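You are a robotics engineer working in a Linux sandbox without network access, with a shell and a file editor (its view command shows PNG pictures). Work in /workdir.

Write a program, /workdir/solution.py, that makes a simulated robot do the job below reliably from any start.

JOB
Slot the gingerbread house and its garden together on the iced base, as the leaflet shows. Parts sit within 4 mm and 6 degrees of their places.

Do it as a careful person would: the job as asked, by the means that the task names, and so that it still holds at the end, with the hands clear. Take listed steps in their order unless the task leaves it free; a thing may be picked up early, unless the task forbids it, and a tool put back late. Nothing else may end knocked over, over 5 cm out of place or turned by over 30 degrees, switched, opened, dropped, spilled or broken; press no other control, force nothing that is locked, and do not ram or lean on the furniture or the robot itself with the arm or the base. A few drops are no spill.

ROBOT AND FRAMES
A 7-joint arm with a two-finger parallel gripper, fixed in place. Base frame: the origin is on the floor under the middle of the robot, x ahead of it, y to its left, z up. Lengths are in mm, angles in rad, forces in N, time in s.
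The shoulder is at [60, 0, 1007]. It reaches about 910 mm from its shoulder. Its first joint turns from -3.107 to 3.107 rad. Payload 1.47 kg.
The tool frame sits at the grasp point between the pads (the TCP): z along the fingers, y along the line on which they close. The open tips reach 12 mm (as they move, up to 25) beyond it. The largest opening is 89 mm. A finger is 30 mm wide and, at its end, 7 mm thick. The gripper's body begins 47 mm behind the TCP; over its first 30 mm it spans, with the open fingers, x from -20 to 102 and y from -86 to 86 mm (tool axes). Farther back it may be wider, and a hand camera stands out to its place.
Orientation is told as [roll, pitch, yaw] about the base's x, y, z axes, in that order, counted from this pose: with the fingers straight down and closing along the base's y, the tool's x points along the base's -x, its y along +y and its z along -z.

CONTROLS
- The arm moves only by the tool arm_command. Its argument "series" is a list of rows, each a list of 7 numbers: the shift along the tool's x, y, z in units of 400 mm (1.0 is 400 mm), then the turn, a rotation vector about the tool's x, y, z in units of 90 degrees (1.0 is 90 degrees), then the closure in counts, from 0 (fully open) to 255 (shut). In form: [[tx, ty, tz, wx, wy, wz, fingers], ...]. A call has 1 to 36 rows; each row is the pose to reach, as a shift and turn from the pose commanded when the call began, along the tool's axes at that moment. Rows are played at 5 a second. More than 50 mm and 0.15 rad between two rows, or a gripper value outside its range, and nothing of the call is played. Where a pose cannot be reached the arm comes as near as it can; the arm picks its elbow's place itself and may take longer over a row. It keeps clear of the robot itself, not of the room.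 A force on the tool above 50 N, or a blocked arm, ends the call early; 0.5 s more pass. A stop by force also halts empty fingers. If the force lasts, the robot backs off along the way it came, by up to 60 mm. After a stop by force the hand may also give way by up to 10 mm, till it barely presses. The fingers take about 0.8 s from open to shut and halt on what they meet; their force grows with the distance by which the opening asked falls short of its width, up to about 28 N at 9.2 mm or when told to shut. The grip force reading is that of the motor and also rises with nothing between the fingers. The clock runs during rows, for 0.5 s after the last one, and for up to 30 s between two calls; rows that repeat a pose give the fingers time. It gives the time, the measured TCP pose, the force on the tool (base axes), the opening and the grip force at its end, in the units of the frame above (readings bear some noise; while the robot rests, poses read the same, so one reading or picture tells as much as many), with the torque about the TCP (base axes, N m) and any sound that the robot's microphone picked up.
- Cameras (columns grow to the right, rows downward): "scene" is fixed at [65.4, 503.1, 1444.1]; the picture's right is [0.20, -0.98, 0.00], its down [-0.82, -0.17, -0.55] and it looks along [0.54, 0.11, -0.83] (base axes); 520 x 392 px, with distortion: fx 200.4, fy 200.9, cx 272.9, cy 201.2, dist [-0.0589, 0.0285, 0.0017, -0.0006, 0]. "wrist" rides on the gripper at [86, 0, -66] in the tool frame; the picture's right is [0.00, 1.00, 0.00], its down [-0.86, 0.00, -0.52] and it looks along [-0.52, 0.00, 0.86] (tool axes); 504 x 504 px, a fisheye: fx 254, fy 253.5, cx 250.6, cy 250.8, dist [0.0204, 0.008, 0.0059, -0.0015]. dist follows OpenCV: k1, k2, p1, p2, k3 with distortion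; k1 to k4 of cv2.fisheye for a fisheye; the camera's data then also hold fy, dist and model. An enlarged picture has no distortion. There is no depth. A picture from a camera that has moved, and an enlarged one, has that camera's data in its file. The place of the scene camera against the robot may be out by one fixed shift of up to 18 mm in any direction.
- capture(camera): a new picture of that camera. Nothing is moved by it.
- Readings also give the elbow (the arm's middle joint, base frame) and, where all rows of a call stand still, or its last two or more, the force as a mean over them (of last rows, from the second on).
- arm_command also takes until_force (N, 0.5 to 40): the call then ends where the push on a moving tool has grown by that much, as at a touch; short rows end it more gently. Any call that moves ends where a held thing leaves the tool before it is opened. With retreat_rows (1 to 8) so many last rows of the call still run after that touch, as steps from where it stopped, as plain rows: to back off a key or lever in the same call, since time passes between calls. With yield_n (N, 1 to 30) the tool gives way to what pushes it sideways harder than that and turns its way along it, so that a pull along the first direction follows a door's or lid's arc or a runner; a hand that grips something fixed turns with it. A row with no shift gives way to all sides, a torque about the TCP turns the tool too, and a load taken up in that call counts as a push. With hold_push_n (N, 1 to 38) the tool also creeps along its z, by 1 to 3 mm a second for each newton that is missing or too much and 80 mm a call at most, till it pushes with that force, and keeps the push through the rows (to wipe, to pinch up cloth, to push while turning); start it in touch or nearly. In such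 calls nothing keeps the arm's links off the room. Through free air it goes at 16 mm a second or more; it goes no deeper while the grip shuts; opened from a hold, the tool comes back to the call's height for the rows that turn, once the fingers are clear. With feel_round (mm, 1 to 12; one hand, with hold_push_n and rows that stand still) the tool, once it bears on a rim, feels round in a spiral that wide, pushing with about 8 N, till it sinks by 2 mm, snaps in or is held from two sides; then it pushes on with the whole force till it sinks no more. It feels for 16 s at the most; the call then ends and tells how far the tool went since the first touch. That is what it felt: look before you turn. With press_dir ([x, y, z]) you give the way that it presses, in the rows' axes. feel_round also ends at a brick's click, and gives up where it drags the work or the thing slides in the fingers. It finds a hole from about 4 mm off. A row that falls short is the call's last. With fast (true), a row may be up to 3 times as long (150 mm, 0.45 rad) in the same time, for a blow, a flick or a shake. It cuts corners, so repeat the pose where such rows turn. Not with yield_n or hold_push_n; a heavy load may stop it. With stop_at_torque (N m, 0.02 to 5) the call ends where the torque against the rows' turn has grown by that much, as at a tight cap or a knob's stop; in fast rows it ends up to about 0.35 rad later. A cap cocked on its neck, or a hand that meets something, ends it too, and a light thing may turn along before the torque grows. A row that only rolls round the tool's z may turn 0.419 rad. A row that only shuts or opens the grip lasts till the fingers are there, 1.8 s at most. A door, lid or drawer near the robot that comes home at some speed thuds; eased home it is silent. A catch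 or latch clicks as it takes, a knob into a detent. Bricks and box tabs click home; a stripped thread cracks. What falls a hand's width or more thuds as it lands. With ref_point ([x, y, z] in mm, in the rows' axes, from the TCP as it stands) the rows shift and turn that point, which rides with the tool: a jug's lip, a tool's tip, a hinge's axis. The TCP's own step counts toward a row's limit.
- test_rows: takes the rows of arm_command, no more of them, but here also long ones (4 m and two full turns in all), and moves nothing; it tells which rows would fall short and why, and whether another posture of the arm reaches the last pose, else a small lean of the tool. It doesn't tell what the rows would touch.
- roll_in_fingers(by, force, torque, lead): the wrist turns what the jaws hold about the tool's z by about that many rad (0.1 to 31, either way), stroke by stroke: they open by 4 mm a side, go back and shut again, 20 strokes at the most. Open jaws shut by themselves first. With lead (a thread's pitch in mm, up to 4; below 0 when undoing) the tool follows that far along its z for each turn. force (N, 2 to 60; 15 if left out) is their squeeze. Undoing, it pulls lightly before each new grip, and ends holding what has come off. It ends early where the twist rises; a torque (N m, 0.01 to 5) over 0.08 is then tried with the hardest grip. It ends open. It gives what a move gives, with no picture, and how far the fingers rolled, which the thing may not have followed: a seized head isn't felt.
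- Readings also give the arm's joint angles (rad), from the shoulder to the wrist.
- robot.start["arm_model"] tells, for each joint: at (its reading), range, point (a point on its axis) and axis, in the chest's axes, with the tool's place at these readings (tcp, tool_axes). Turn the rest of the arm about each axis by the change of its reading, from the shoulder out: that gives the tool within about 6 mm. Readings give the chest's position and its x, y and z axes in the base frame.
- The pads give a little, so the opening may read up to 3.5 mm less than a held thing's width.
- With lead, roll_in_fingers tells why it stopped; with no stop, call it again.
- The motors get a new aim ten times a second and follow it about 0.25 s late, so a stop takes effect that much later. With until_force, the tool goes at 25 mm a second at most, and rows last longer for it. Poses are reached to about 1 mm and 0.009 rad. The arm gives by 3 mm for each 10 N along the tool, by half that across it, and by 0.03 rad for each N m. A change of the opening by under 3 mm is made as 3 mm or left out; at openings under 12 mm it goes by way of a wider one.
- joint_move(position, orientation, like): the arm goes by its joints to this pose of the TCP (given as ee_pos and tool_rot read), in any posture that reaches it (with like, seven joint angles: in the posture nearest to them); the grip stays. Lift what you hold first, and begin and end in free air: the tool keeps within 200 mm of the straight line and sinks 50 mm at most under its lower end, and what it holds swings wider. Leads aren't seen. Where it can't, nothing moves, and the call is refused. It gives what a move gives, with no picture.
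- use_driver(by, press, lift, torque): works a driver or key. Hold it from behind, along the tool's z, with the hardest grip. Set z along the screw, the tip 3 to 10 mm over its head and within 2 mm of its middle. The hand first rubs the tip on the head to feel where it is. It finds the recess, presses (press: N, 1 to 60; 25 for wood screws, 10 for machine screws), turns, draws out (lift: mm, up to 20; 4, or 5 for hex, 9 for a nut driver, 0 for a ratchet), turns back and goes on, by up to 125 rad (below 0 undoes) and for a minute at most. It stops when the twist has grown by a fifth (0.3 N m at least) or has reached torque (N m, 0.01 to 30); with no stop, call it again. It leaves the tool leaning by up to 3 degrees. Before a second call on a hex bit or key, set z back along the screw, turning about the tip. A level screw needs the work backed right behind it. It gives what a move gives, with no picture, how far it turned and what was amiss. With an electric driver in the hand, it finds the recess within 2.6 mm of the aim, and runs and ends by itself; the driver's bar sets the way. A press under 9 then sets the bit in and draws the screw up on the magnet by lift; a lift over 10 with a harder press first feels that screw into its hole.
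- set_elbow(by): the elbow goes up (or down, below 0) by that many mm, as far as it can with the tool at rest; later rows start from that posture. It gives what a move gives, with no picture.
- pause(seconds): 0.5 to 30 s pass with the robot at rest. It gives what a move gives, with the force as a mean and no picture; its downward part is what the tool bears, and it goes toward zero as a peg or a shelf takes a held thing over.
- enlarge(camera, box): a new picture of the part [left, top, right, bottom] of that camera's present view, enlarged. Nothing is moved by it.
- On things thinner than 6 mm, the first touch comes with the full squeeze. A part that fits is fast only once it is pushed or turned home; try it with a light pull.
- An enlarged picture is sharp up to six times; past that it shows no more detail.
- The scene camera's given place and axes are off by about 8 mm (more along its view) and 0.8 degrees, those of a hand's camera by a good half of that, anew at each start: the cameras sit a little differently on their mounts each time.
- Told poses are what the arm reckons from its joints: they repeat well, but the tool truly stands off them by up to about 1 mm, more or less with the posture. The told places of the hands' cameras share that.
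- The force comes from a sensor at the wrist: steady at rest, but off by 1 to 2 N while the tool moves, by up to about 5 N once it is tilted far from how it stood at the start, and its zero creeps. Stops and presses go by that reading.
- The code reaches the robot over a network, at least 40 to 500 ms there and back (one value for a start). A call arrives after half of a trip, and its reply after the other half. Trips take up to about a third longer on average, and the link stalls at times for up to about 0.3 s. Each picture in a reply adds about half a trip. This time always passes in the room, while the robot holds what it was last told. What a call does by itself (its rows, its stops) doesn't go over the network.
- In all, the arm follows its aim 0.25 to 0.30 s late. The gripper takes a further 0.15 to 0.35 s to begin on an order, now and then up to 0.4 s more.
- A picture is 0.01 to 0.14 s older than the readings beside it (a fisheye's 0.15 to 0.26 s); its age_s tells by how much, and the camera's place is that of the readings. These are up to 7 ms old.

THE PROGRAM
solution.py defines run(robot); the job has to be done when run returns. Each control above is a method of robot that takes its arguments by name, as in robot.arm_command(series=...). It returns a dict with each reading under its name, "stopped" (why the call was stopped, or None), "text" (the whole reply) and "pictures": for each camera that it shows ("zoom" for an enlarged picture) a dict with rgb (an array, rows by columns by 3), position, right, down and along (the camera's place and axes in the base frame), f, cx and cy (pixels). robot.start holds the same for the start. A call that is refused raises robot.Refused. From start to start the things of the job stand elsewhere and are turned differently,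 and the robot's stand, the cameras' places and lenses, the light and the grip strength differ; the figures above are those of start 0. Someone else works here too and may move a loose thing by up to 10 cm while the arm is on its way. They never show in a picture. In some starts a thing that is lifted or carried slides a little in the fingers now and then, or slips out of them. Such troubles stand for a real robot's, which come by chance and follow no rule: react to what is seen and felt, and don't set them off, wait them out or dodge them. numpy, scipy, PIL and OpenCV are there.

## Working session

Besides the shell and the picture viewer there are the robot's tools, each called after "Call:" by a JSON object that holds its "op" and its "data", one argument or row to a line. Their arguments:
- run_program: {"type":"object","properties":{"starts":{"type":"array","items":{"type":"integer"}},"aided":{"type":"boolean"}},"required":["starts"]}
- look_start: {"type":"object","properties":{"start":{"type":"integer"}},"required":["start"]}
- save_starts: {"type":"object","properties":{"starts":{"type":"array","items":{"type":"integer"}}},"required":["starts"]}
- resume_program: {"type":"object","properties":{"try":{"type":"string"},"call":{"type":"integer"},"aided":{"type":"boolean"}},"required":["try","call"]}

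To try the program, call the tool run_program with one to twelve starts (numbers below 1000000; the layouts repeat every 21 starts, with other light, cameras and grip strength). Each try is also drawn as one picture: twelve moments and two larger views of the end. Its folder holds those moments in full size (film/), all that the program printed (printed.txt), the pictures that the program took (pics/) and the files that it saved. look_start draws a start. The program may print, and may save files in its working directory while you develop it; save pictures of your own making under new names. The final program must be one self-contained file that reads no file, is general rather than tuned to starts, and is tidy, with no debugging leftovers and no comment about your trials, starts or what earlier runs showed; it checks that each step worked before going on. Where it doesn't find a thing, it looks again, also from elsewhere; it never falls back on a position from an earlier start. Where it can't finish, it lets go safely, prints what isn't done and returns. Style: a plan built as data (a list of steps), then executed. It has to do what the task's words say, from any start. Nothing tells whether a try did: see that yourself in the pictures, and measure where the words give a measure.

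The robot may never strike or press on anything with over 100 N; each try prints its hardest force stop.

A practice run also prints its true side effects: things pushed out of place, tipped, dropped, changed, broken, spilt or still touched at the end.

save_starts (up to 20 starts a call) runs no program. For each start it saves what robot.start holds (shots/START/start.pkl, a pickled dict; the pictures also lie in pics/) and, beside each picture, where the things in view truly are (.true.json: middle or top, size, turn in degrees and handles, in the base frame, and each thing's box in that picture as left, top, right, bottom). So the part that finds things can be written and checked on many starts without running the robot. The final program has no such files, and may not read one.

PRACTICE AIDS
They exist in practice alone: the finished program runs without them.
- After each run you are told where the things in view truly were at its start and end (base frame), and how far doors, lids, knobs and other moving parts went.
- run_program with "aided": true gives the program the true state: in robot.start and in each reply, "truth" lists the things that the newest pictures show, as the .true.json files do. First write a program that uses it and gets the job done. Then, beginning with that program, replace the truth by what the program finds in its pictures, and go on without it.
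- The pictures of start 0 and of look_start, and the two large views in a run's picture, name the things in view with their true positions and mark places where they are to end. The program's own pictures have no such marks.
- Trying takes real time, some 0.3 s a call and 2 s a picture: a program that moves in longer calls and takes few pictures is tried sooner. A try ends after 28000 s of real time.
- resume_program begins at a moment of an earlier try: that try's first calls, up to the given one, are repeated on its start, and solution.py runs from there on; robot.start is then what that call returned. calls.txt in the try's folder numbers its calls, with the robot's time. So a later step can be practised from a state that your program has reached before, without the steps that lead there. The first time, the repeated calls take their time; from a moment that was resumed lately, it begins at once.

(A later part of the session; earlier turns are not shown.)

```bash
cd /workdir && cat src/30_views.py src/40_fit.py src/45_search.py
```

```text
# ---------------------------------------------------------------------------------------------
# Pictures
# ---------------------------------------------------------------------------------------------

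def likeness(colour, pixels):
    """How much white-balanced pixels, with white near 1, look like one of the kit's colours."""
    top, bottom = pixels.max(-1), pixels.min(-1)
    red, green, blue = np.moveaxis(pixels, -1, 0)
    hue = np.arctan2(np.sqrt(3) * (green - blue), 2 * red - green - blue) / DEG
    strength = (top - bottom) / (top + 0.05)

    def tinted(low, high, least, soft=5):
        return ramp(hue, low - soft, low) * ramp(-hue, -high - soft, -high) * ramp(strength, 0.6 * least, least)

    if colour == BROWN:
        return tinted(13, 36, 0.33)
    if colour == ORANGE:
        return tinted(20, 45, 0.5)
    if colour == RED:
        return tinted(-14, 6, 0.4)
    if colour == LIGHT_GREEN:
        return tinted(72, 108, 0.35, 8)
    if colour == DARK_GREEN:
        return tinted(120, 160, 0.45, 8)
    if colour == MINT:
        return tinted(115, 165, 0.13, 12) * ramp(-strength, -0.55, -0.42) * ramp(top, 0.2, 0.35)
    if colour == CHOCOLATE:
        return ramp(-top, -0.5, -0.35)
    return ramp(-strength, -0.2, -0.1) * ramp(top, 0.35, 0.55)


class Camera(Frame):
    """Where a camera sits, and the gains that take out its colour cast."""

    def __init__(self, local):
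        super().__init__(local)
        self.gains = np.ones(3)


def told_pose(picture):
    axes = np.c_[picture["right"], picture["down"], picture["along"]]
    return pose(Rotation.from_matrix(axes).as_matrix(), picture["position"])


class View:
    """A picture, with the camera that took it, what carried that camera, and the hand as it was."""

    def __init__(self, picture, camera, carrier, hand_body):
        self.picture, self.camera, self.carrier, self.hand = picture, camera, carrier, hand_body
        self.height, self.width = picture["rgb"].shape[:2]
        self.focus = np.array([picture["f"], picture.get("fy", picture["f"])])
        self.middle = np.array([picture["cx"], picture["cy"]])
        self.balance()

    def balance(self):
        pixels = self.picture["rgb"] * self.camera.gains
        self.pixels = (pixels / max(np.percentile(pixels.min(-1), 85), 110)).astype(np.float32)

    @property
    def pose(self):
        return self.carrier.pose @ self.camera.local

    def project(self, points):
        x, y, z = np.moveaxis(carry(inverse(self.pose), points), -1, 0)
        model, k = self.picture.get("model"), self.picture.get("dist")
        if model == "fisheye":
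            radius = np.hypot(x, y) + 1e-9
            angle = np.arctan2(radius, z)
            bent = angle * np.polyval([k[3], k[2], k[1], k[0], 1], np.minimum(angle, 1.5) ** 2) / radius
            a, b = x * bent, y * bent
        else:
            a, b = x / np.maximum(z, 1e-3), y / np.maximum(z, 1e-3)
        if model == "radial":
            square = np.minimum(a * a + b * b, 9)
            bent = np.maximum(np.polyval([k[4], k[1], k[0], 1], square), 0.8)
            a, b = (a * bent + 2 * k[2] * a * b + k[3] * (square + 2 * a * a),
                    b * bent + 2 * k[3] * a * b + k[2] * (square + 2 * b * b))
        return np.stack([a, b], -1) * self.focus + self.middle

    def shows(self, places, border=2.0):
        inside = ((places > border) & (places < np.array([self.width, self.height]) - 1 - border)).all(-1)
        if self.picture.get("model") == "fisheye":
            inside &= np.linalg.norm(places - self.middle, axis=-1) < 275
        return inside

    def sample(self, places, image=None):
        places = np.clip(places, -10, 1000).astype(np.float32)
        return cv2.remap(self.pixels if image is None else image, places[..., 0], places[..., 1],
                         cv2.INTER_LINEAR, borderMode=cv2.BORDER_REPLICATE)

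    def cover(self, bodies, margin=0.0):
        """The pixels that the bodies may cover."""
        mask = np.zeros((self.height, self.width), np.uint8)
        eye = inverse(self.pose)
        for body in bodies:
            for solid in body.shape.solids:
                points = carry(body.pose, solid.edges.points)
                seen = carry(eye, points)
                points = points[unit(seen)[:, 2] > 0.15]
                if len(points) > 2:
                    hull = cv2.convexHull(np.clip(self.project(points), -5000, 5000).astype(np.int32))
                    width = np.clip(2 * margin * self.focus[0] / np.linalg.norm(seen, axis=1).mean(), 1, 80)
                    cv2.fillConvexPoly(mask, hull, 1)
                    cv2.polylines(mask, [hull], True, 1, int(width))
        return mask

    def trace(self, points, bodies):
        """How far the rays to the points go, and the colour of what they meet."""
        origin = self.pose[:3, 3]
        rays = unit(points - origin)
        depth, colour = np.full(len(rays), np.inf), np.full(len(rays), -1)
        for body in list(bodies) + [self.hand]:
            T = body.pose
            for solid in body.shape.solids:
                hit = solid.hit(carry(inverse(T), origin), rays @ T[:3, :3], 1.5 if body is self.hand else 0)
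                colour[hit < depth] = solid.colour
                depth = np.minimum(depth, hit)
        return depth, colour


# ---------------------------------------------------------------------------------------------
# Measuring poses by fitting outlines to pictures
# ---------------------------------------------------------------------------------------------

def freedom(shifts, degrees):
    """How far a frame may be off, along and about its own axes."""
    return np.r_[np.broadcast_to(shifts, 3), np.broadcast_to(degrees, 3) * DEG] + 1e-6


class Outline:
    """The part of a body's outline that a view should show, and where the picture has it."""

    def __init__(self, view, body, scenery):
        self.view, self.body = view, body
        T, edges, eye = body.pose, body.shape.edges, view.pose[:3, 3]
        rays = unit(edges.points - carry(inverse(T), eye))
        left, right = (edges.left * rays).sum(1), (edges.right * rays).sum(1)
        across = np.cross(edges.tangents, rays)
        keep = (left * right < 0) & (np.linalg.norm(across, axis=1) > 0.25) & (edges.colours != PLAIN)
        keep &= view.shows(view.project(carry(T, edges.points)), 6)
        outward = unit(across * np.sign((across * (edges.left + edges.right)).sum(1))[:, None])[keep]
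        points, colours = edges.points[keep], edges.colours[keep]
        distance = np.linalg.norm(carry(T, points) - eye, axis=1)
        depth, behind = view.trace(carry(T, points + 0.8 * outward), scenery)
        clear = (depth > distance - 1) & ((behind != colours) | (colours == WHITE))
        clear &= (behind != PLAIN) | (colours != CHOCOLATE)
        depth, _ = view.trace(carry(T, points - 0.8 * outward), [b for b in scenery if b is not body])
        clear &= depth > distance - 1
        self.points, self.outward, self.colours = points[clear], outward[clear], colours[clear]
        self.tangents = edges.tangents[keep][clear]
        self.places = self.normals = self.scales = self.weights = None

    def search(self, reach):
        """Looks for each edge point in the picture, up to reach mm to either side."""
        view, T = self.view, self.body.pose
        places = view.project(carry(T, self.points))
        along = unit(view.project(carry(T, self.points + 0.1 * self.tangents)) - places)
        normals = along[:, ::-1] * (1, -1)
        scales = ((view.project(carry(T, self.points + 0.1 * self.outward)) - places) * normals).sum(1) / 0.1
        normals, scales = normals * np.sign(scales)[:, None], np.abs(scales)
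        span = np.clip(reach * scales, 1.5, 70)
        offsets = np.arange(-np.ceil(span.max()) - 6, np.ceil(span.max()) + 6.1, 0.5)
        line = places[:, None] + offsets[:, None] * normals[:, None]
        profile = sum(view.sample(line + k * along[:, None]) for k in (-1, 0, 1)) / 3
        slope = np.linalg.norm(gaussian_filter1d(profile, 1.6, axis=1, order=1), axis=2)
        like = np.zeros(slope.shape)
        for colour in np.unique(self.colours):
            like[self.colours == colour] = likeness(colour, profile[self.colours == colour])
        brightness = profile.min(2)
        inner = np.where((offsets < 0) & (offsets > -span[:, None] - 6), brightness, 0).max(1, keepdims=True)
        like *= np.where(self.colours[:, None] == WHITE, ramp(brightness / (inner + 0.01), 0.65, 0.85), 1)
        like = uniform_filter1d(like, 4, axis=1)
        peak = (slope >= np.roll(slope, 1, 1)) & (slope > np.roll(slope, -1, 1))
        score = peak * ramp(slope, 0.008, 0.05) * np.roll(like, 5, 1) * (1 - np.roll(like, -6, 1))
        score *= (np.abs(offsets) <= span[:, None]) * view.shows(line, 3)
        best = np.argmax(score * (1 - 0.6 * (offsets / span[:, None]) ** 2), 1).clip(1, len(offsets) - 2)
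        rows = np.arange(len(best))
        before, at, after = (slope[rows, best + k] for k in (-1, 0, 1))
        found = offsets[best] + 0.25 * np.clip((before - after) / (before - 2 * at + after - 1e-9), -1, 1)
        self.places, self.normals, self.scales = places + found[:, None] * normals, normals, scales + 1e-6
        self.weights = ramp(score[rows, best], 0.08, 0.5)

    def misses(self):
        """By how many pixels each edge point misses, and how that changes as the point shifts."""
        points = carry(self.body.pose, self.points)
        places = self.view.project(points + np.r_[np.zeros((1, 3)), 0.01 * np.eye(3)][:, None])
        offsets = ((places - self.places) * self.normals).sum(2)
        return points, offsets[0], (offsets[1:] - offsets[0]).T / 0.01

    def matched(self):
        return self.weights * (np.abs(self.misses()[1]) < 0.6 + 0.45 * self.scales)


class Fit:
    """Moves the free frames till the bodies' outlines lie on the edges in the views."""

    def __init__(self, views, bodies, free, scenery, reach, priors=None):
        self.free = free
        self.priors = {frame: frame.local for frame in free} | (priors or {})
        self.outlines, self.information = [], None
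        reaches = [reach * 0.55 ** k for k in range(8) if reach * 0.55 ** k > 0.8] + [0.7, 0.7]
        for k, reach in enumerate(reaches):
            if k % 2 == 0:
                outlines = [Outline(view, body, scenery) for view in views for body in bodies]
                self.outlines = [outline for outline in outlines if len(outline.points) > 3]
            for outline in self.outlines:
                outline.search(reach)
            for tolerance in (0.6, 0.3, 0.2, 0.15):
                self.improve(reach * tolerance)

    def improve(self, tolerance):
        frames = list(self.free)
        stiffness = np.concatenate([self.free[frame] ** -2 for frame in frames])
        information = np.diag(stiffness)
        pull = stiffness * np.concatenate([between(self.priors[frame], frame.local) for frame in frames])
        for outline in self.outlines:
            points, misses, slopes = outline.misses()
            rates = np.zeros((len(points), len(frames), 6))
            for k, frame in enumerate(frames):
                view = outline.view
                sign = outline.body.rides_on(frame) - (view.carrier.rides_on(frame) or frame is view.camera)
                if sign:
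                    T = view.pose if frame is view.camera else frame.pose
                    rates[:, k] = sign * np.c_[slopes @ T[:3, :3], np.cross(points - T[:3, 3], slopes) @ T[:3, :3]]
            rates = rates.reshape(len(points), -1)
            weights = outline.weights / (1 + (misses / (0.3 + tolerance * outline.scales)) ** 2) ** 2
            weights = weights / (0.7 + 0.2 * outline.scales) ** 2
            information += rates.T @ (weights[:, None] * rates)
            pull += rates.T @ (weights * misses)
        for frame, step in zip(frames, np.linalg.solve(information, -pull).reshape(-1, 6)):
            frame.local = frame.local @ twist(step)
        self.information = information

    def support(self, body, view=None):
        """How many of the body's edge points were found in their place, and what share that is."""
        matches = [outline.matched() for outline in self.outlines
                   if outline.body is body and view in (None, outline.view)]
        matches = np.concatenate(matches + [[0]])
        return matches.sum(), matches.mean()

    def spread(self, frame):
        """How far off the frame may still be."""
        k = 6 * list(self.free).index(frame)
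        return np.sqrt(np.diag(np.linalg.inv(self.information))[k:k + 6])


# ---------------------------------------------------------------------------------------------
# Finding things from afar by their colours
# ---------------------------------------------------------------------------------------------

TABLE_HEIGHT = 740.0
CELL = 4.0
MAP = np.stack(np.meshgrid(np.arange(-350, 1150, CELL), np.arange(-900, 1100, CELL), indexing="ij"), -1)


def marks(colour, weight, points, height=0.0, frame=np.eye(4)):
    """Points of a thing, counted from the table, that should show a colour (or not, by the weight)."""
    points = np.array(points, float)
    if points.shape[1] == 2:
        points = np.c_[points, np.zeros(len(points))]
    return [(colour, weight / len(points), point) for point in carry(shift(z=height) @ frame, points)]


def both_sides(points):
    return list(points) + [(-point[0], *point[1:]) for point in points if point[0]]


BASE_BLANKS = both_sides([(0, 40), (20, 25), (20, 55), (80, 20), (80, 70), (115, 15), (65, -30), (65, -60),
                          (20, -80), (0, 97), (120, -68)]) + [(112, 70)]
BASE_MARKS = (marks(INK, 1.6, both_sides([(45, y) for y in (-8, 20, 40, 60, 88)] + [(0, 0), (25, 0), (0, 80), (25, 80)]
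                                         + [(x, -94) for x in (52, 78, 104)] + [(102, -35), (92, -35), (102, -45)]
                                         + [(0, -32 - 21 * k) for k in range(4)]) + [(-112, 70)], BOARD)
              + marks(INK, -1.6, BASE_BLANKS, BOARD) + marks(WHITE, 0.3, BASE_BLANKS, BOARD))
RACK_MARKS = (marks(BROWN, 0.3, both_sides([(x, y, 60) for x in (40, 66, 92) for y in (0, -60)]), 0)
              + marks(BROWN, 0.15, both_sides([(x, -180, 35) for x in (45, 66, 87)]))
              + marks(DARK_GREEN, 0.3, [(x + dx, -120, 35) for x in (-100, -34) for dx in (-10, 10)])
              + marks(LIGHT_GREEN, 0.3, [(x + dx, -120, 35) for x in (100, 34) for dx in (-10, 10)])
              + marks(WHITE, 0.1, both_sides([(0, -180), (60, -240), (115, -240), (120, -200)]), BOARD))
TRAY_MARKS = (marks(MINT, 0.6, both_sides([(125, y) for y in (70, 0, -80, -150, -205)] + [(0, 70), (0, 0), (60, -205)]),
                    BOARD)
              + marks(MINT, -0.6, both_sides([(150, y) for y in (60, -70, -200)] + [(90, 98), (90, -234)]), BOARD)
              + marks(MINT, -0.4, both_sides(list(product((30, 98), (-48, 0, 48)))), BOARD)
              + marks(BROWN, 0.4, both_sides(list(product((64,), (-54, -24, 24, 54)))), BOARD + THICK))
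LEAFLET_BLANKS = [(-100, 65), (-95, 35), (25, 65), (55, 45), (185, 50), (185, 20), (175, 285), (-165, 248), (190, 240),
                  (125, 235), (-105, 145), (-50, 145), (30, 20)]
LEAFLET_MARKS = (marks(INK, 1.6, [(x, 287) for x in range(-185, 100, 40)]
                       + [(-78, 232), (0, 228), (83, 232), (181, 205), (-152, 145), (-78, 112), (7, 145), (88, 145),
                          (173, 150), (-155, 55), (-30, 68), (-35, 55), (108, 62), (132, 62)], frame=LEANING)
                 + marks(INK, -1.6, LEAFLET_BLANKS, frame=LEANING) + marks(WHITE, 0.3, LEAFLET_BLANKS, frame=LEANING))


def colour_map(view, colour, height, ink_width):
    """How much each cell of a level plane shows a colour, and whether it is in view."""
    places = view.project(np.concatenate([MAP, np.full(MAP.shape[:2] + (1,), height)], -1))
    pixels = view.sample(places)
    if colour == INK:
        brightness = pixels.min(-1)
        paper = cv2.morphologyEx(brightness, cv2.MORPH_CLOSE, np.ones((int(ink_width / CELL),) * 2))
        like = (1 - brightness / (paper + 0.02)) * ramp(paper, 0.35, 0.55)
    else:
        like = likeness(colour, pixels)
    seen = view.shows(places) & (view.sample(places, view.cover([view.hand], 2)) == 0)
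    return np.float32([like * seen, seen])


def vote(views, pattern, table, ink_width=24.0, blur=3.0):
    """The spot on the table where a pattern of marks fits the views best, and how well."""
    maps, rim, best = {}, 85, (-np.inf, None)
    for colour, z in {(colour, round(point[2] / 10) * 10) for colour, _, point in pattern}:
        like, seen = sum(colour_map(view, colour, table + z, ink_width) for view in views)
        maps[colour, z] = np.pad(cv2.GaussianBlur(like / np.maximum(seen, 1), None, blur / CELL), rim)
    rows, columns = MAP.shape[:2]
    for yaw in np.arange(0, 360, 3) * DEG:
        score = np.zeros((rows, columns), np.float32)
        cells = np.round(carry(turn(Z, yaw), [point for _, _, point in pattern])[:, :2] / CELL).astype(int) + rim
        for (colour, weight, point), (i, j) in zip(pattern, cells):
            score += np.float32(weight) * maps[colour, round(point[2] / 10) * 10][i:i + rows, j:j + columns]
        if score.max() > best[0]:
            best = score.max(), spot(*MAP[np.unravel_index(score.argmax(), score.shape)], table, yaw)
    return best


def patches(view, colour, known, height):
    """Where on a level plane the view has patches of a colour, apart from the known bodies, by size."""
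    places = view.project(np.concatenate([MAP, np.full(MAP.shape[:2] + (1,), height)], -1))
    like, seen = colour_map(view, INK if colour == CHOCOLATE else colour, height, 70)
    like *= view.sample(places, view.cover(known, 5)) == 0
    like = cv2.morphologyEx(like, cv2.MORPH_OPEN, np.ones((3, 3) if colour == CHOCOLATE else (1, 1)))
    _, _, stats, middles = cv2.connectedComponentsWithStats(np.uint8(like > 0.45))
    return [(area * CELL ** 2, np.r_[MAP[0, 0] + CELL * middle[::-1], height])
            for area, middle in zip(stats[1:, cv2.CC_STAT_AREA], middles[1:])]


def likely_poses(view, shape, turns, near, count):
    """The poses of a shape close to a point that best match the colours in the view, one for each turn."""
    eye = view.pose[:3, 3]
    sight = unit(near - eye)
    right = unit(np.cross(sight, view.pose[:3, 1]))
    sheet = pose(np.c_[right, np.cross(sight, right), sight], near)
    cell = shape.radius / 30
    steps = np.arange(-66, 67) * cell
    places = view.project(carry(sheet, np.stack(np.meshgrid(steps, steps, [0], indexing="ij"), -1)[:, :, 0]))
    pixels = view.sample(places, cv2.blur(view.pixels, (3, 3)))
    edges = Edges(*(column[::max(1, len(shape.edges.points) // 700)] for column in shape.edges))
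    maps = {colour: cv2.GaussianBlur(np.float32(likeness(colour, pixels) * view.shows(places)), None, 0.8)
            for colour in np.unique(edges.colours)}
    found = []
    for T in turns:
        R = sheet[:3, :3].T @ T[:3, :3]
        rim = np.flatnonzero((edges.left @ R[2]) * (edges.right @ R[2]) < 0)
        rim = rim[np.linspace(0, len(rim) - 1, 60).astype(int)]
        points = ((edges.points[rim] - shape.centre) @ R.T)[:, :2] / cell
        outward = unit(((edges.left + edges.right)[rim] @ R.T)[:, :2])
        score = np.zeros((65, 65), np.float32)
        for offset, weight in ((-1.2, 1), (1.6, -0.8)):
            for (i, j), colour in zip(np.round(points + offset * outward).astype(int) + 34, edges.colours[rim]):
                score += weight * (0.4 if colour == WHITE else 1) * maps[colour][i:i + 65, j:j + 65]
        middle = carry(sheet, np.r_[(np.array(np.unravel_index(score.argmax(), score.shape)) - 32) * cell, 0])
        found.append((score.max(), pose(T[:3, :3], middle) @ shift(*-shape.centre)))
    best = []
    for _, T in sorted(found, key=lambda pair: -pair[0]):
        outline = carry(T, shape.points[::10])
        if all(shape.distance(carry(inverse(other), outline), 10).max() > 0.15 * shape.radius for other in best):
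            best.append(T)
            if len(best) == count:
                break
    return best


def grey_gains(pixels):
    """The gains that make the bright, pale ones among these pixels grey."""
    pixels = pixels.reshape(-1, 3).astype(float)
    pale = pixels[(pixels.max(1) < 250) & (np.ptp(pixels, axis=1) < 0.3 * pixels.max(1))]
    if len(pale) < 20:
        return np.ones(3)
    bright = pale[pale.sum(1) >= np.percentile(pale.sum(1), 70)]
    colour = np.median(bright / bright.mean(1, keepdims=True), axis=0)
    return colour.mean() / colour
```

```bash
cd /workdir && cat src/50_arm.py src/60_plan.py src/65_grips.py
```

```text
# ---------------------------------------------------------------------------------------------
# The arm
# ---------------------------------------------------------------------------------------------

FINGERS_DOWN = pose(np.diag([-1.0, 1.0, -1.0]))


class Trouble(Exception):
    """A step didn't go as planned."""


class Kinematics:
    """Forward and inverse kinematics, for many postures at once."""

    def __init__(self, start):
        model = start["arm_model"]
        chest = pose(np.array(start["chest axes"]).T, start["chest position"])
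        self.zero = np.array(model["at"])
        self.low, self.high = np.array(model["range"]).T + [[0.15], [-0.15]]
        self.points = carry(chest, model["point"])
        self.axes = unit(np.array(model["axis"]) @ chest[:3, :3].T)
        self.tool = pose(Rotation.from_matrix(chest[:3, :3] @ np.array(model["tool_axes"]).T).as_matrix(),
                         carry(chest, model["tcp"]))

    def forward(self, joints):
        turns = Rotation.from_rotvec((self.axes * (joints - self.zero)[..., None]).reshape(-1, 3))
        turns = turns.as_matrix().reshape(-1, 7, 3, 3)
        R, t = np.tile(np.eye(3), (len(joints), 1, 1)), np.zeros((len(joints), 3))
        points, axes = [], []
        for k in range(7):
            points.append(R @ self.points[k] + t)
            axes.append(R @ self.axes[k])
            R = R @ turns[:, k]
            t = points[-1] - R @ self.points[k]
        return R @ self.tool[:3, 3] + t, R @ self.tool[:3, :3], np.stack(points, 1), np.stack(axes, 1)

    def solve(self, poses, joints):
        """Postures for the poses, found from the given ones, and by how much each misses."""
        for k in range(30):
            tcp, axes_of_tool, points, axes = self.forward(joints)
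            turns = Rotation.from_matrix(poses[:, :3, :3] @ axes_of_tool.transpose(0, 2, 1)).as_rotvec()
            error = np.concatenate([poses[:, :3, 3] - tcp, 200 * turns], 1)
            miss = np.linalg.norm(error, axis=1)
            loose = ((joints > self.low) & (joints < self.high)) | (k % 4 == 0)
            J = np.concatenate([np.cross(axes, tcp[:, None] - points), 200 * axes], 2)
            J *= (loose * (1, 1, 0.3, 1, 1, 1, 1))[..., None]
            damped = J.transpose(0, 2, 1) @ J + (20 + 5 * miss)[:, None, None] * np.eye(6)
            step = (J @ np.linalg.solve(damped, error[..., None]))[..., 0] * (1, 1, 0.3, 1, 1, 1, 1)
            step *= np.minimum(1, 0.6 / (np.abs(step).max(1, keepdims=True) + 1e-9))
            joints = np.clip(joints + step, self.low, self.high)
        return joints, miss

    def outward(self, point):
        return unit((point - self.points[1]) * (1, 1, 0))

    def swivel(self, joints):
        """How far the elbow is swung away from its highest place."""
        shoulder, elbow, wrist = self.forward(joints[None])[2][0, 1::2]
        upright, arm = (unit(np.cross(wrist - shoulder, v)) for v in (Z, elbow - shoulder))
        return np.arccos(np.clip(upright @ arm, -1, 1))

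    def stretch(self, poses):
        """How far the wrist has to be from the shoulder, at least, for each pose."""
        wrist = carry(inverse(self.tool), self.points[5])
        shoulder = ((self.points[1] - poses[..., :3, 3])[..., None, :] @ poses[..., :3, :3])[..., 0, :]
        return np.hypot(np.linalg.norm(shoulder[..., :2], axis=-1) - np.hypot(*wrist[:2]), shoulder[..., 2] - wrist[2])

    def strain(self, poses):
        """What it costs to reach that far: infinite where out of reach."""
        stretch = self.stretch(poses)
        return np.where(stretch < 642, 4 * ramp(stretch, 610, 645) ** 2, np.inf)

    def postures(self, poses):
        """The elbow-up posture for each pose, and how awkward it is: infinite where out of reach."""
        poses = np.reshape(poses, (-1, 4, 4))
        seeds = np.tile([0, 0.3, 0, 1.6, 0, 1.2, 0], (len(poses), 3, 1))
        seeds[..., 0] = bearing(self.outward(poses[:, :3, 3]).T)[:, None]
        seeds[..., 6] = (-2.1, 0, 2.1)
        joints, miss = self.solve(poses.repeat(3, 0), seeds.reshape(-1, 7))
        awkward = (2 * ramp(np.abs(joints[:, 6]), 2.5, 2.9) + 3 * ramp(-joints[:, 5], -0.6, -0.2)
                   + 2 * ramp(np.abs(joints[:, 4]), 1.0, 2.0) + joints[:, 2] ** 2)
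        awkward = np.where(miss < 2, awkward, np.inf).reshape(-1, 3) + self.strain(poses)[:, None]
        return joints.reshape(-1, 3, 7)[np.arange(len(poses)), awkward.argmin(1)], awkward.min(1)


def tool_turn(yaw, lean=0.0, towards=0.0):
    """The tool with its camera side to the bearing yaw and its fingers leaning towards another."""
    return turn((np.sin(towards), -np.cos(towards), 0), lean) @ turn(Z, yaw + np.pi) @ FINGERS_DOWN


def yaw_and_lean(T):
    """Splits the tool's turn into a yaw and a lean that follows it, as a rotation vector."""
    lean = unit(np.cross(-Z, T[:3, 2])) * np.arccos(np.clip(-T[2, 2], -1, 1))
    return bearing((turn(lean, -1) @ T)[:3, 0]), lean


def steps_through(poses, step, swing):
    """The poses after the first, filled in and thinned out to even steps of at most that size."""
    moves = np.array([between(A, B) for A, B in zip(poses, poses[1:])])
    sizes = np.maximum(np.linalg.norm(moves[:, :3], axis=1) / step, np.linalg.norm(moves[:, 3:], axis=1) / swing)
    ends = np.cumsum(sizes + 1e-9)
    steps = []
    for along in np.linspace(0, ends[-1], int(np.ceil(ends[-1])) + 1)[1:]:
        k = min(np.searchsorted(ends, along), len(ends) - 1)
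        steps.append(poses[k] @ twist(moves[k] * (1 - (ends[k] - along) / (sizes[k] + 1e-9))))
    return steps


class Arm:
    """Commands the robot and keeps its latest readings.

    Rows count from the pose last commanded, about which the readings scatter. That pose, the aim,
    is reckoned from the rows sent and from the mean of the readings since the last long move.
    """

    def __init__(self, robot):
        self.robot, self.kinematics, self.tool = robot, Kinematics(robot.start), Frame(np.eye(4))
        self.take(robot.start)
        self.closure = self.counts(self.opening)

    @property
    def pose(self):
        return self.tool.local

    def take(self, reply, aim=None):
        angles, position = reply["tool_rot"], reply["ee_pos"]
        self.tool.local = pose(Rotation.from_euler("xyz", angles).as_matrix(), position) @ FINGERS_DOWN
        self.joints, self.opening = np.array(reply["joint angles"]), reply["gripper_width"]
        self.stopped = reply.get("stopped")
        if aim is None or self.stopped or apart(aim, self.aim)[0] > 20 or apart(aim, self.pose)[0] > 2:
            self.aim, self.readings = self.pose, 1
        else:
            self.readings = min(self.readings + 1, 4)
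            self.aim = aim @ twist(between(aim, self.pose) / self.readings)

    @staticmethod
    def counts(opening):
        return int(np.interp(opening, [0, 22.4, 30, 47.3, 88.8], [255, 190, 170, 120, 0]))

    def send(self, poses, **options):
        """One call with a row for each pose. Tells whether nothing stopped it."""
        scale = np.r_[[400] * 3, [np.pi / 2] * 3]
        rows = [(between(self.aim, T) / scale).tolist() + [self.closure] for T in poses]
        self.take(self.robot.arm_command(series=rows, **options), poses[-1])
        return not self.stopped

    def follow(self, poses, step=36.0, swing=0.12, **options):
        """Goes through the poses and comes to rest. Tells whether it got to the last one."""
        poses = list(poses)
        while poses:
            poses = steps_through([self.aim] + poses, step, swing)
            far = [apart(self.aim, T)[1] > 2.6 or apart(self.aim, T)[0] > 395 for T in poses[:34]] + [True]
            rows, poses = poses[:far.index(True)], poses[far.index(True):]
            if not self.send(rows + rows[-1:] * (0 if poses else 2), **options):
                return False
            if apart(self.pose, rows[-1])[0] > 8:
                return False
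        return True

    def settle(self, T, away):
        """Goes to a pose close by. The arm ignores tiny steps, so it comes to it from a little way off."""
        aside = shift(*(2.5 * away)) @ T @ turn(T[:3, :3].T @ away, 1.25 * DEG)
        return self.send(steps_through([self.aim, aside], 8, 0.05) + [aside, T, T, T])

    def fingers(self, opening):
        self.closure = self.counts(opening)
        aim, readings = self.aim, self.readings
        if self.send([aim]):
            self.aim, self.readings = aim, readings

    def raise_elbow(self):
        try:
            self.take(self.robot.set_elbow(by=300))
        except self.robot.Refused:
            pass

    def jump(self, T, joints):
        """Goes to the pose by the joints. Tells whether it got there."""
        angles = Rotation.from_matrix((T @ FINGERS_DOWN)[:3, :3]).as_euler("xyz")
        try:
            self.take(self.robot.joint_move(position=T[:3, 3].tolist(), orientation=angles.tolist(),
                                            like=joints.tolist()))
        except self.robot.Refused:
            return False
        return apart(self.pose, T)[0] < 5

    def sweep(self, start, goal, windings):
        """Poses round the robot from the start to the goal, with whole turns added to the tool's yaw."""
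        centre = self.kinematics.points[1] * (1, 1, 0)
        ends = []
        for T in (start, goal):
            x, y, z = T[:3, 3] - centre
            yaw, lean = yaw_and_lean(T)
            ends.append([np.hypot(x, y), np.arctan2(y, x), z, yaw, *lean])
        ends[1][3] = ends[0][3] + wrap(ends[1][3] - ends[0][3]) + 2 * np.pi * windings
        return [spot(*(centre + (radius * np.cos(angle), radius * np.sin(angle), z))) @ turn(lean, 1) @ tool_turn(yaw)
                for radius, angle, z, yaw, *lean in np.linspace(*ends, 25)]

    def windings(self, goal, joints):
        """The whole turns to add to the tool's yaw, so that the wrist ends as in that posture."""
        tcp, axes, _, _ = self.kinematics.forward(np.linspace(self.joints, joints, 30))
        yaws = np.unwrap([yaw_and_lean(pose(R, p))[0] for R, p in zip(axes, tcp)])
        return round((yaws[-1] - yaws[0] - wrap(yaw_and_lean(goal)[0] - yaw_and_lean(self.pose)[0])) / (2 * np.pi))


# ---------------------------------------------------------------------------------------------
# The plan
# ---------------------------------------------------------------------------------------------

# A pinch: the point between the pads, the line on which they close, the width, and what it costs.
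Pinch = namedtuple("Pinch", "point axis width cost")
Step = namedtuple("Step", "kind label place entry board stock")

AS_IS = (np.eye(4),)
EITHER_WAY = (np.eye(4), turn(Z, np.pi))


class Kind:
    """What is alike in the parts of one kind."""

    def __init__(self, shape, colour, symmetries, pinches):
        self.shape, self.colour, self.symmetries, self.pinches = shape, colour, symmetries, pinches


class Part(Body):
    """A part of the kit, with the step that puts it in its place."""

    def __init__(self, step, local, parent=None):
        super().__init__(step.label, step.kind.shape, local, parent)
        self.kind, self.step = step.kind, step


def by_faces(shape, width=THICK, pitch=5):
    """Pinches across the faces of a flat part."""
    points = np.array(list(product(np.arange(-60, 61, pitch), [0], np.arange(2, 108, 3))), float)
    return [Pinch(point, Y, width, 0) for point in points[shape.distance(points, 9) < 8]]


def round_about(heights, width, angles=range(0, 180, 15), cost=0):
    """Pinches across the z axis of a round part."""
    return [Pinch(Z * z, turn(Z, angle * DEG)[:3, 0], width, cost) for z in heights for angle in angles]


WALLS = Kind(WALL, BROWN, EITHER_WAY, by_faces(WALL))
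DOORS = Kind(DOOR, CHOCOLATE, EITHER_WAY, by_faces(DOOR))
GABLES = Kind(GABLE, BROWN, EITHER_WAY, by_faces(GABLE))
SNOWMEN = Kind(SNOWMAN, CHOCOLATE, AS_IS, round_about([38], 23, range(-30, 31, 15)))
ROOFS = Kind(ROOF, BROWN, EITHER_WAY, round_about([13], 18))
CHIMNEYS = Kind(CHIMNEY, BROWN, EITHER_WAY, round_about([30], 31.6, [0]) + round_about([30], 27.6, [90]))
DARK_TREES = Kind(DARK_TREE, DARK_GREEN, EITHER_WAY, by_faces(DARK_TREE))
LIGHT_TREES = Kind(LIGHT_TREE, LIGHT_GREEN, EITHER_WAY, by_faces(LIGHT_TREE))
CANES = Kind(CANE, RED, AS_IS, by_faces(CANE, 8))
FENCES = Kind(FENCE, BROWN, EITHER_WAY, by_faces(FENCE))


def in_slot(x, y, degrees=0):
    return spot(x, y, -DEPTH, degrees * DEG)


def on_slope(side):
    return shift(35.6 * side, 40, 79.55 - DEPTH) @ turn(Y, SLOPE * side)


# The leaflet's steps. Places are in the base's frame, the stock is where the kit holds the part,
# and the entry is how far over its place a part first meets what takes it.
PLAN = [
    Step(WALLS, "left side wall", in_slot(-45, 40, 90), 11, "rack", in_slot(66, -60)),
    Step(WALLS, "right side wall", in_slot(45, 40, 90), 11, "rack", in_slot(-66, -60)),
    Step(DOORS, "door", in_slot(0, -12), 11, "rack", in_slot(0, -235)),
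    Step(GABLES, "back gable", in_slot(0, 80), 62, "rack", in_slot(66, 0)),
    Step(GABLES, "front gable", in_slot(0, 0), 62, "rack", in_slot(-66, 0)),
    Step(SNOWMEN, "snowman", in_slot(-112, 70), 11, None, None),
    Step(ROOFS, "left roof panel", on_slope(-1), 9, "tray", shift(-64)),
    Step(ROOFS, "right roof panel", on_slope(1), 9, "tray", shift(64)),
    Step(CHIMNEYS, "chimney", shift(0, 40, 103.7 - DEPTH), 6, "tray", shift(0, -177)),
    Step(DARK_TREES, "left dark tree half", in_slot(-102, -35), 11, "rack", in_slot(-34, -120)),
    Step(DARK_TREES, "right dark tree half", in_slot(102, -35), 11, "rack", in_slot(-100, -120)),
    Step(LIGHT_TREES, "left light tree half", in_slot(-102, -35, 90), 66, "rack", in_slot(34, -120)),
    Step(LIGHT_TREES, "right light tree half", in_slot(102, -35, 90), 66, "rack", in_slot(100, -120)),
    Step(CANES, "left candy cane", in_slot(-34, -58, 180), 11, "tray", in_slot(-95.5, -113)),
    Step(CANES, "right candy cane", in_slot(34, -58), 11, "tray", in_slot(-35.5, -113)),
    Step(FENCES, "left fence", in_slot(-78, -94), 11, "rack", in_slot(66, -180)),
    Step(FENCES, "right fence", in_slot(78, -94), 11, "rack", in_slot(-66, -180)),
]


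# ---------------------------------------------------------------------------------------------
# Choosing a grip
# ---------------------------------------------------------------------------------------------

# A transfer: the tool's pose on the part, the part's width there, and where the part is to go.
Transfer = namedtuple("Transfer", "grip width goal cost")

STANDOFF = 45.0


def gap_for(width):
    """The opening with which the fingers pass a part of that width."""
    return int(min(89, width + 10))


@lru_cache(maxsize=None)
def grips_of(kind):
    """Every way to hold a part: the tool's poses in the part's frame, the widths and the costs."""
    shape, poses, widths, costs = kind.shape, [], [], []
    rolls = np.array([turn(Y, angle * DEG) for angle in range(0, 360, 10)])
    for point, axis, width, cost in kind.pinches:
        bites = [(0, 12)] if width < 10 else product((-10, -5, 0, 5, 10), (2, 5, 8, 12, 16, 20))
        for side, (offset, bite) in product((1, -1), bites):
            across = unit(np.cross(side * axis, -Z if abs(axis[2]) < 0.9 else X))
            turned = pose(np.c_[across, side * axis, np.cross(across, side * axis)], point) @ rolls
            poses.append(turned @ shift(-offset, 0, bite - fingertip(width)))
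            widths += [width] * len(rolls)
            costs += [cost] * len(rolls)
    poses, widths, costs = np.concatenate(poses), np.array(widths, float), np.array(costs, float)
    pads = np.array(list(product(np.arange(-13.5, 14, 3), (-0.5, 0.5), np.arange(-37, 0, 3))))
    for width in np.unique(widths):
        same = widths == width
        points = pads * (1, width, 1) + Z * fingertip(width)
        touched = carry_many(poses[same], points)
        gaps = shape.distance(touched)
        touch = (gaps < 1.0) * ramp(-pads[:, 2], -1, 12)
        area = 9 * np.minimum(touch[:, pads[:, 1] < 0].sum(1), touch[:, pads[:, 1] > 0].sum(1))
        share = touch / (touch.sum(1, keepdims=True) + 1e-9)
        lever = np.abs((share * touched[..., 0]).sum(1) - shape.points[:, 0].mean())
        part = carry_many(np.linalg.inv(poses[same]), shape.points[::8])
        unfit = (hand(gap_for(width))[1].distance(part).min(1) < 1) | (gaps.min(1) < -0.8) | (area < 12)
        costs[same] += (2 * np.log(900 / np.clip(area, 1, 900)) + lever / 20 + np.abs(share @ points[:, 0]) / 15
                        + 1.5 * ramp(-part[..., 0].mean(1), 0, 15) + np.where(unfit, np.inf, 0))
    return poses[costs < np.inf], widths[costs < np.inf], costs[costs < np.inf]


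def lean_of(poses):
    return np.arccos(np.clip(-poses[..., 2, 2], -1, 1))


def leaning(poses):
    """What it costs to lean the hand so."""
    return np.where(lean_of(poses) < 66 * DEG, (lean_of(poses) / (32 * DEG)) ** 2, np.inf)


def crowding(room):
    """What it costs to pass things with so little room."""
    return np.where(room < 1.5, np.inf, 3 * ramp(-room, -6, -1.5) ** 2)


def stubbing(poses, opening, bodies):
    """Infinite where a fingertip would be in one of the bodies."""
    corners = np.array(list(product((-15, 0, 15), (-1, 1), (0, -10)))) * (1, opening / 2 + 4, 1)
    tips = carry_many(poses, corners + Z * fingertip(opening))
    middle, stubbed = tips.mean((0, 1)), np.zeros(len(poses), bool)
    for body in bodies:
        if body.shape.distance(carry(inverse(body.pose), [middle]), 200)[0] < 200:
            stubbed |= body.shape.distance(carry(inverse(body.pose), tips), 1.5).min(1) < 1.5
    return np.where(stubbed, np.inf, 0)


def choose_transfer(kinematics, part, goals, entry, scenery):
    """The best grip that takes the part from where it is to one of the goals, or None."""
    grips, widths, grip_costs = grips_of(part.kind)
    others, alone = [body for body in scenery if body is not part], [Body("", part.shape, np.eye(4))]
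    best = Transfer(None, None, None, np.inf)
    for goal, width in product(goals, np.unique(widths)):
        opening = gap_for(width)
        fingers = hand(opening)[1]
        ends = (part.pose, goal)
        raised = (shift(z=25) @ part.pose, goal @ shift(z=entry + 8))
        quick = [lambda g: sum(leaning(T @ g) for T in ends),
                 lambda g: sum(np.maximum(kinematics.strain(T @ g), kinematics.strain(U @ g))
                               for T, U in zip(ends, raised)),
                 lambda g: stubbing(ends[0] @ g, opening, others),
                 lambda g: stubbing(ends[1] @ g, opening, others)]
        thorough = [lambda g: crowding(3 * clearance(fingers, g, alone, 2))]
        thorough += [lambda g, T=T: crowding(clearance(fingers, T @ g, others, 6)) for T in ends]
        thorough += [lambda g, T=T: kinematics.postures(T @ g)[1] - kinematics.strain(T @ g) for T in ends]
        thorough += [lambda g, T=T, back=back: crowding(2 * clearance(fingers, T @ g @ shift(z=-back), others, 3))
                     for T in ends for back in (STANDOFF / 2, STANDOFF)]
        costs = grip_costs.copy()

        def sift(rest, checks):
            for check in checks:
                if len(rest):
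                    costs[rest] += check(grips[rest])
                    rest = rest[costs[rest] < best.cost]
            return rest[np.argsort(costs[rest])]

        hopeful = sift(np.flatnonzero(widths == width), quick)[:1500]
        for batch in np.array_split(hopeful, len(hopeful) // 25 + 1):
            for k in sift(batch[costs[batch] < best.cost], thorough)[:1]:
                best = Transfer(grips[k], width, goal, costs[k])
    return best if best.cost < np.inf else None
```

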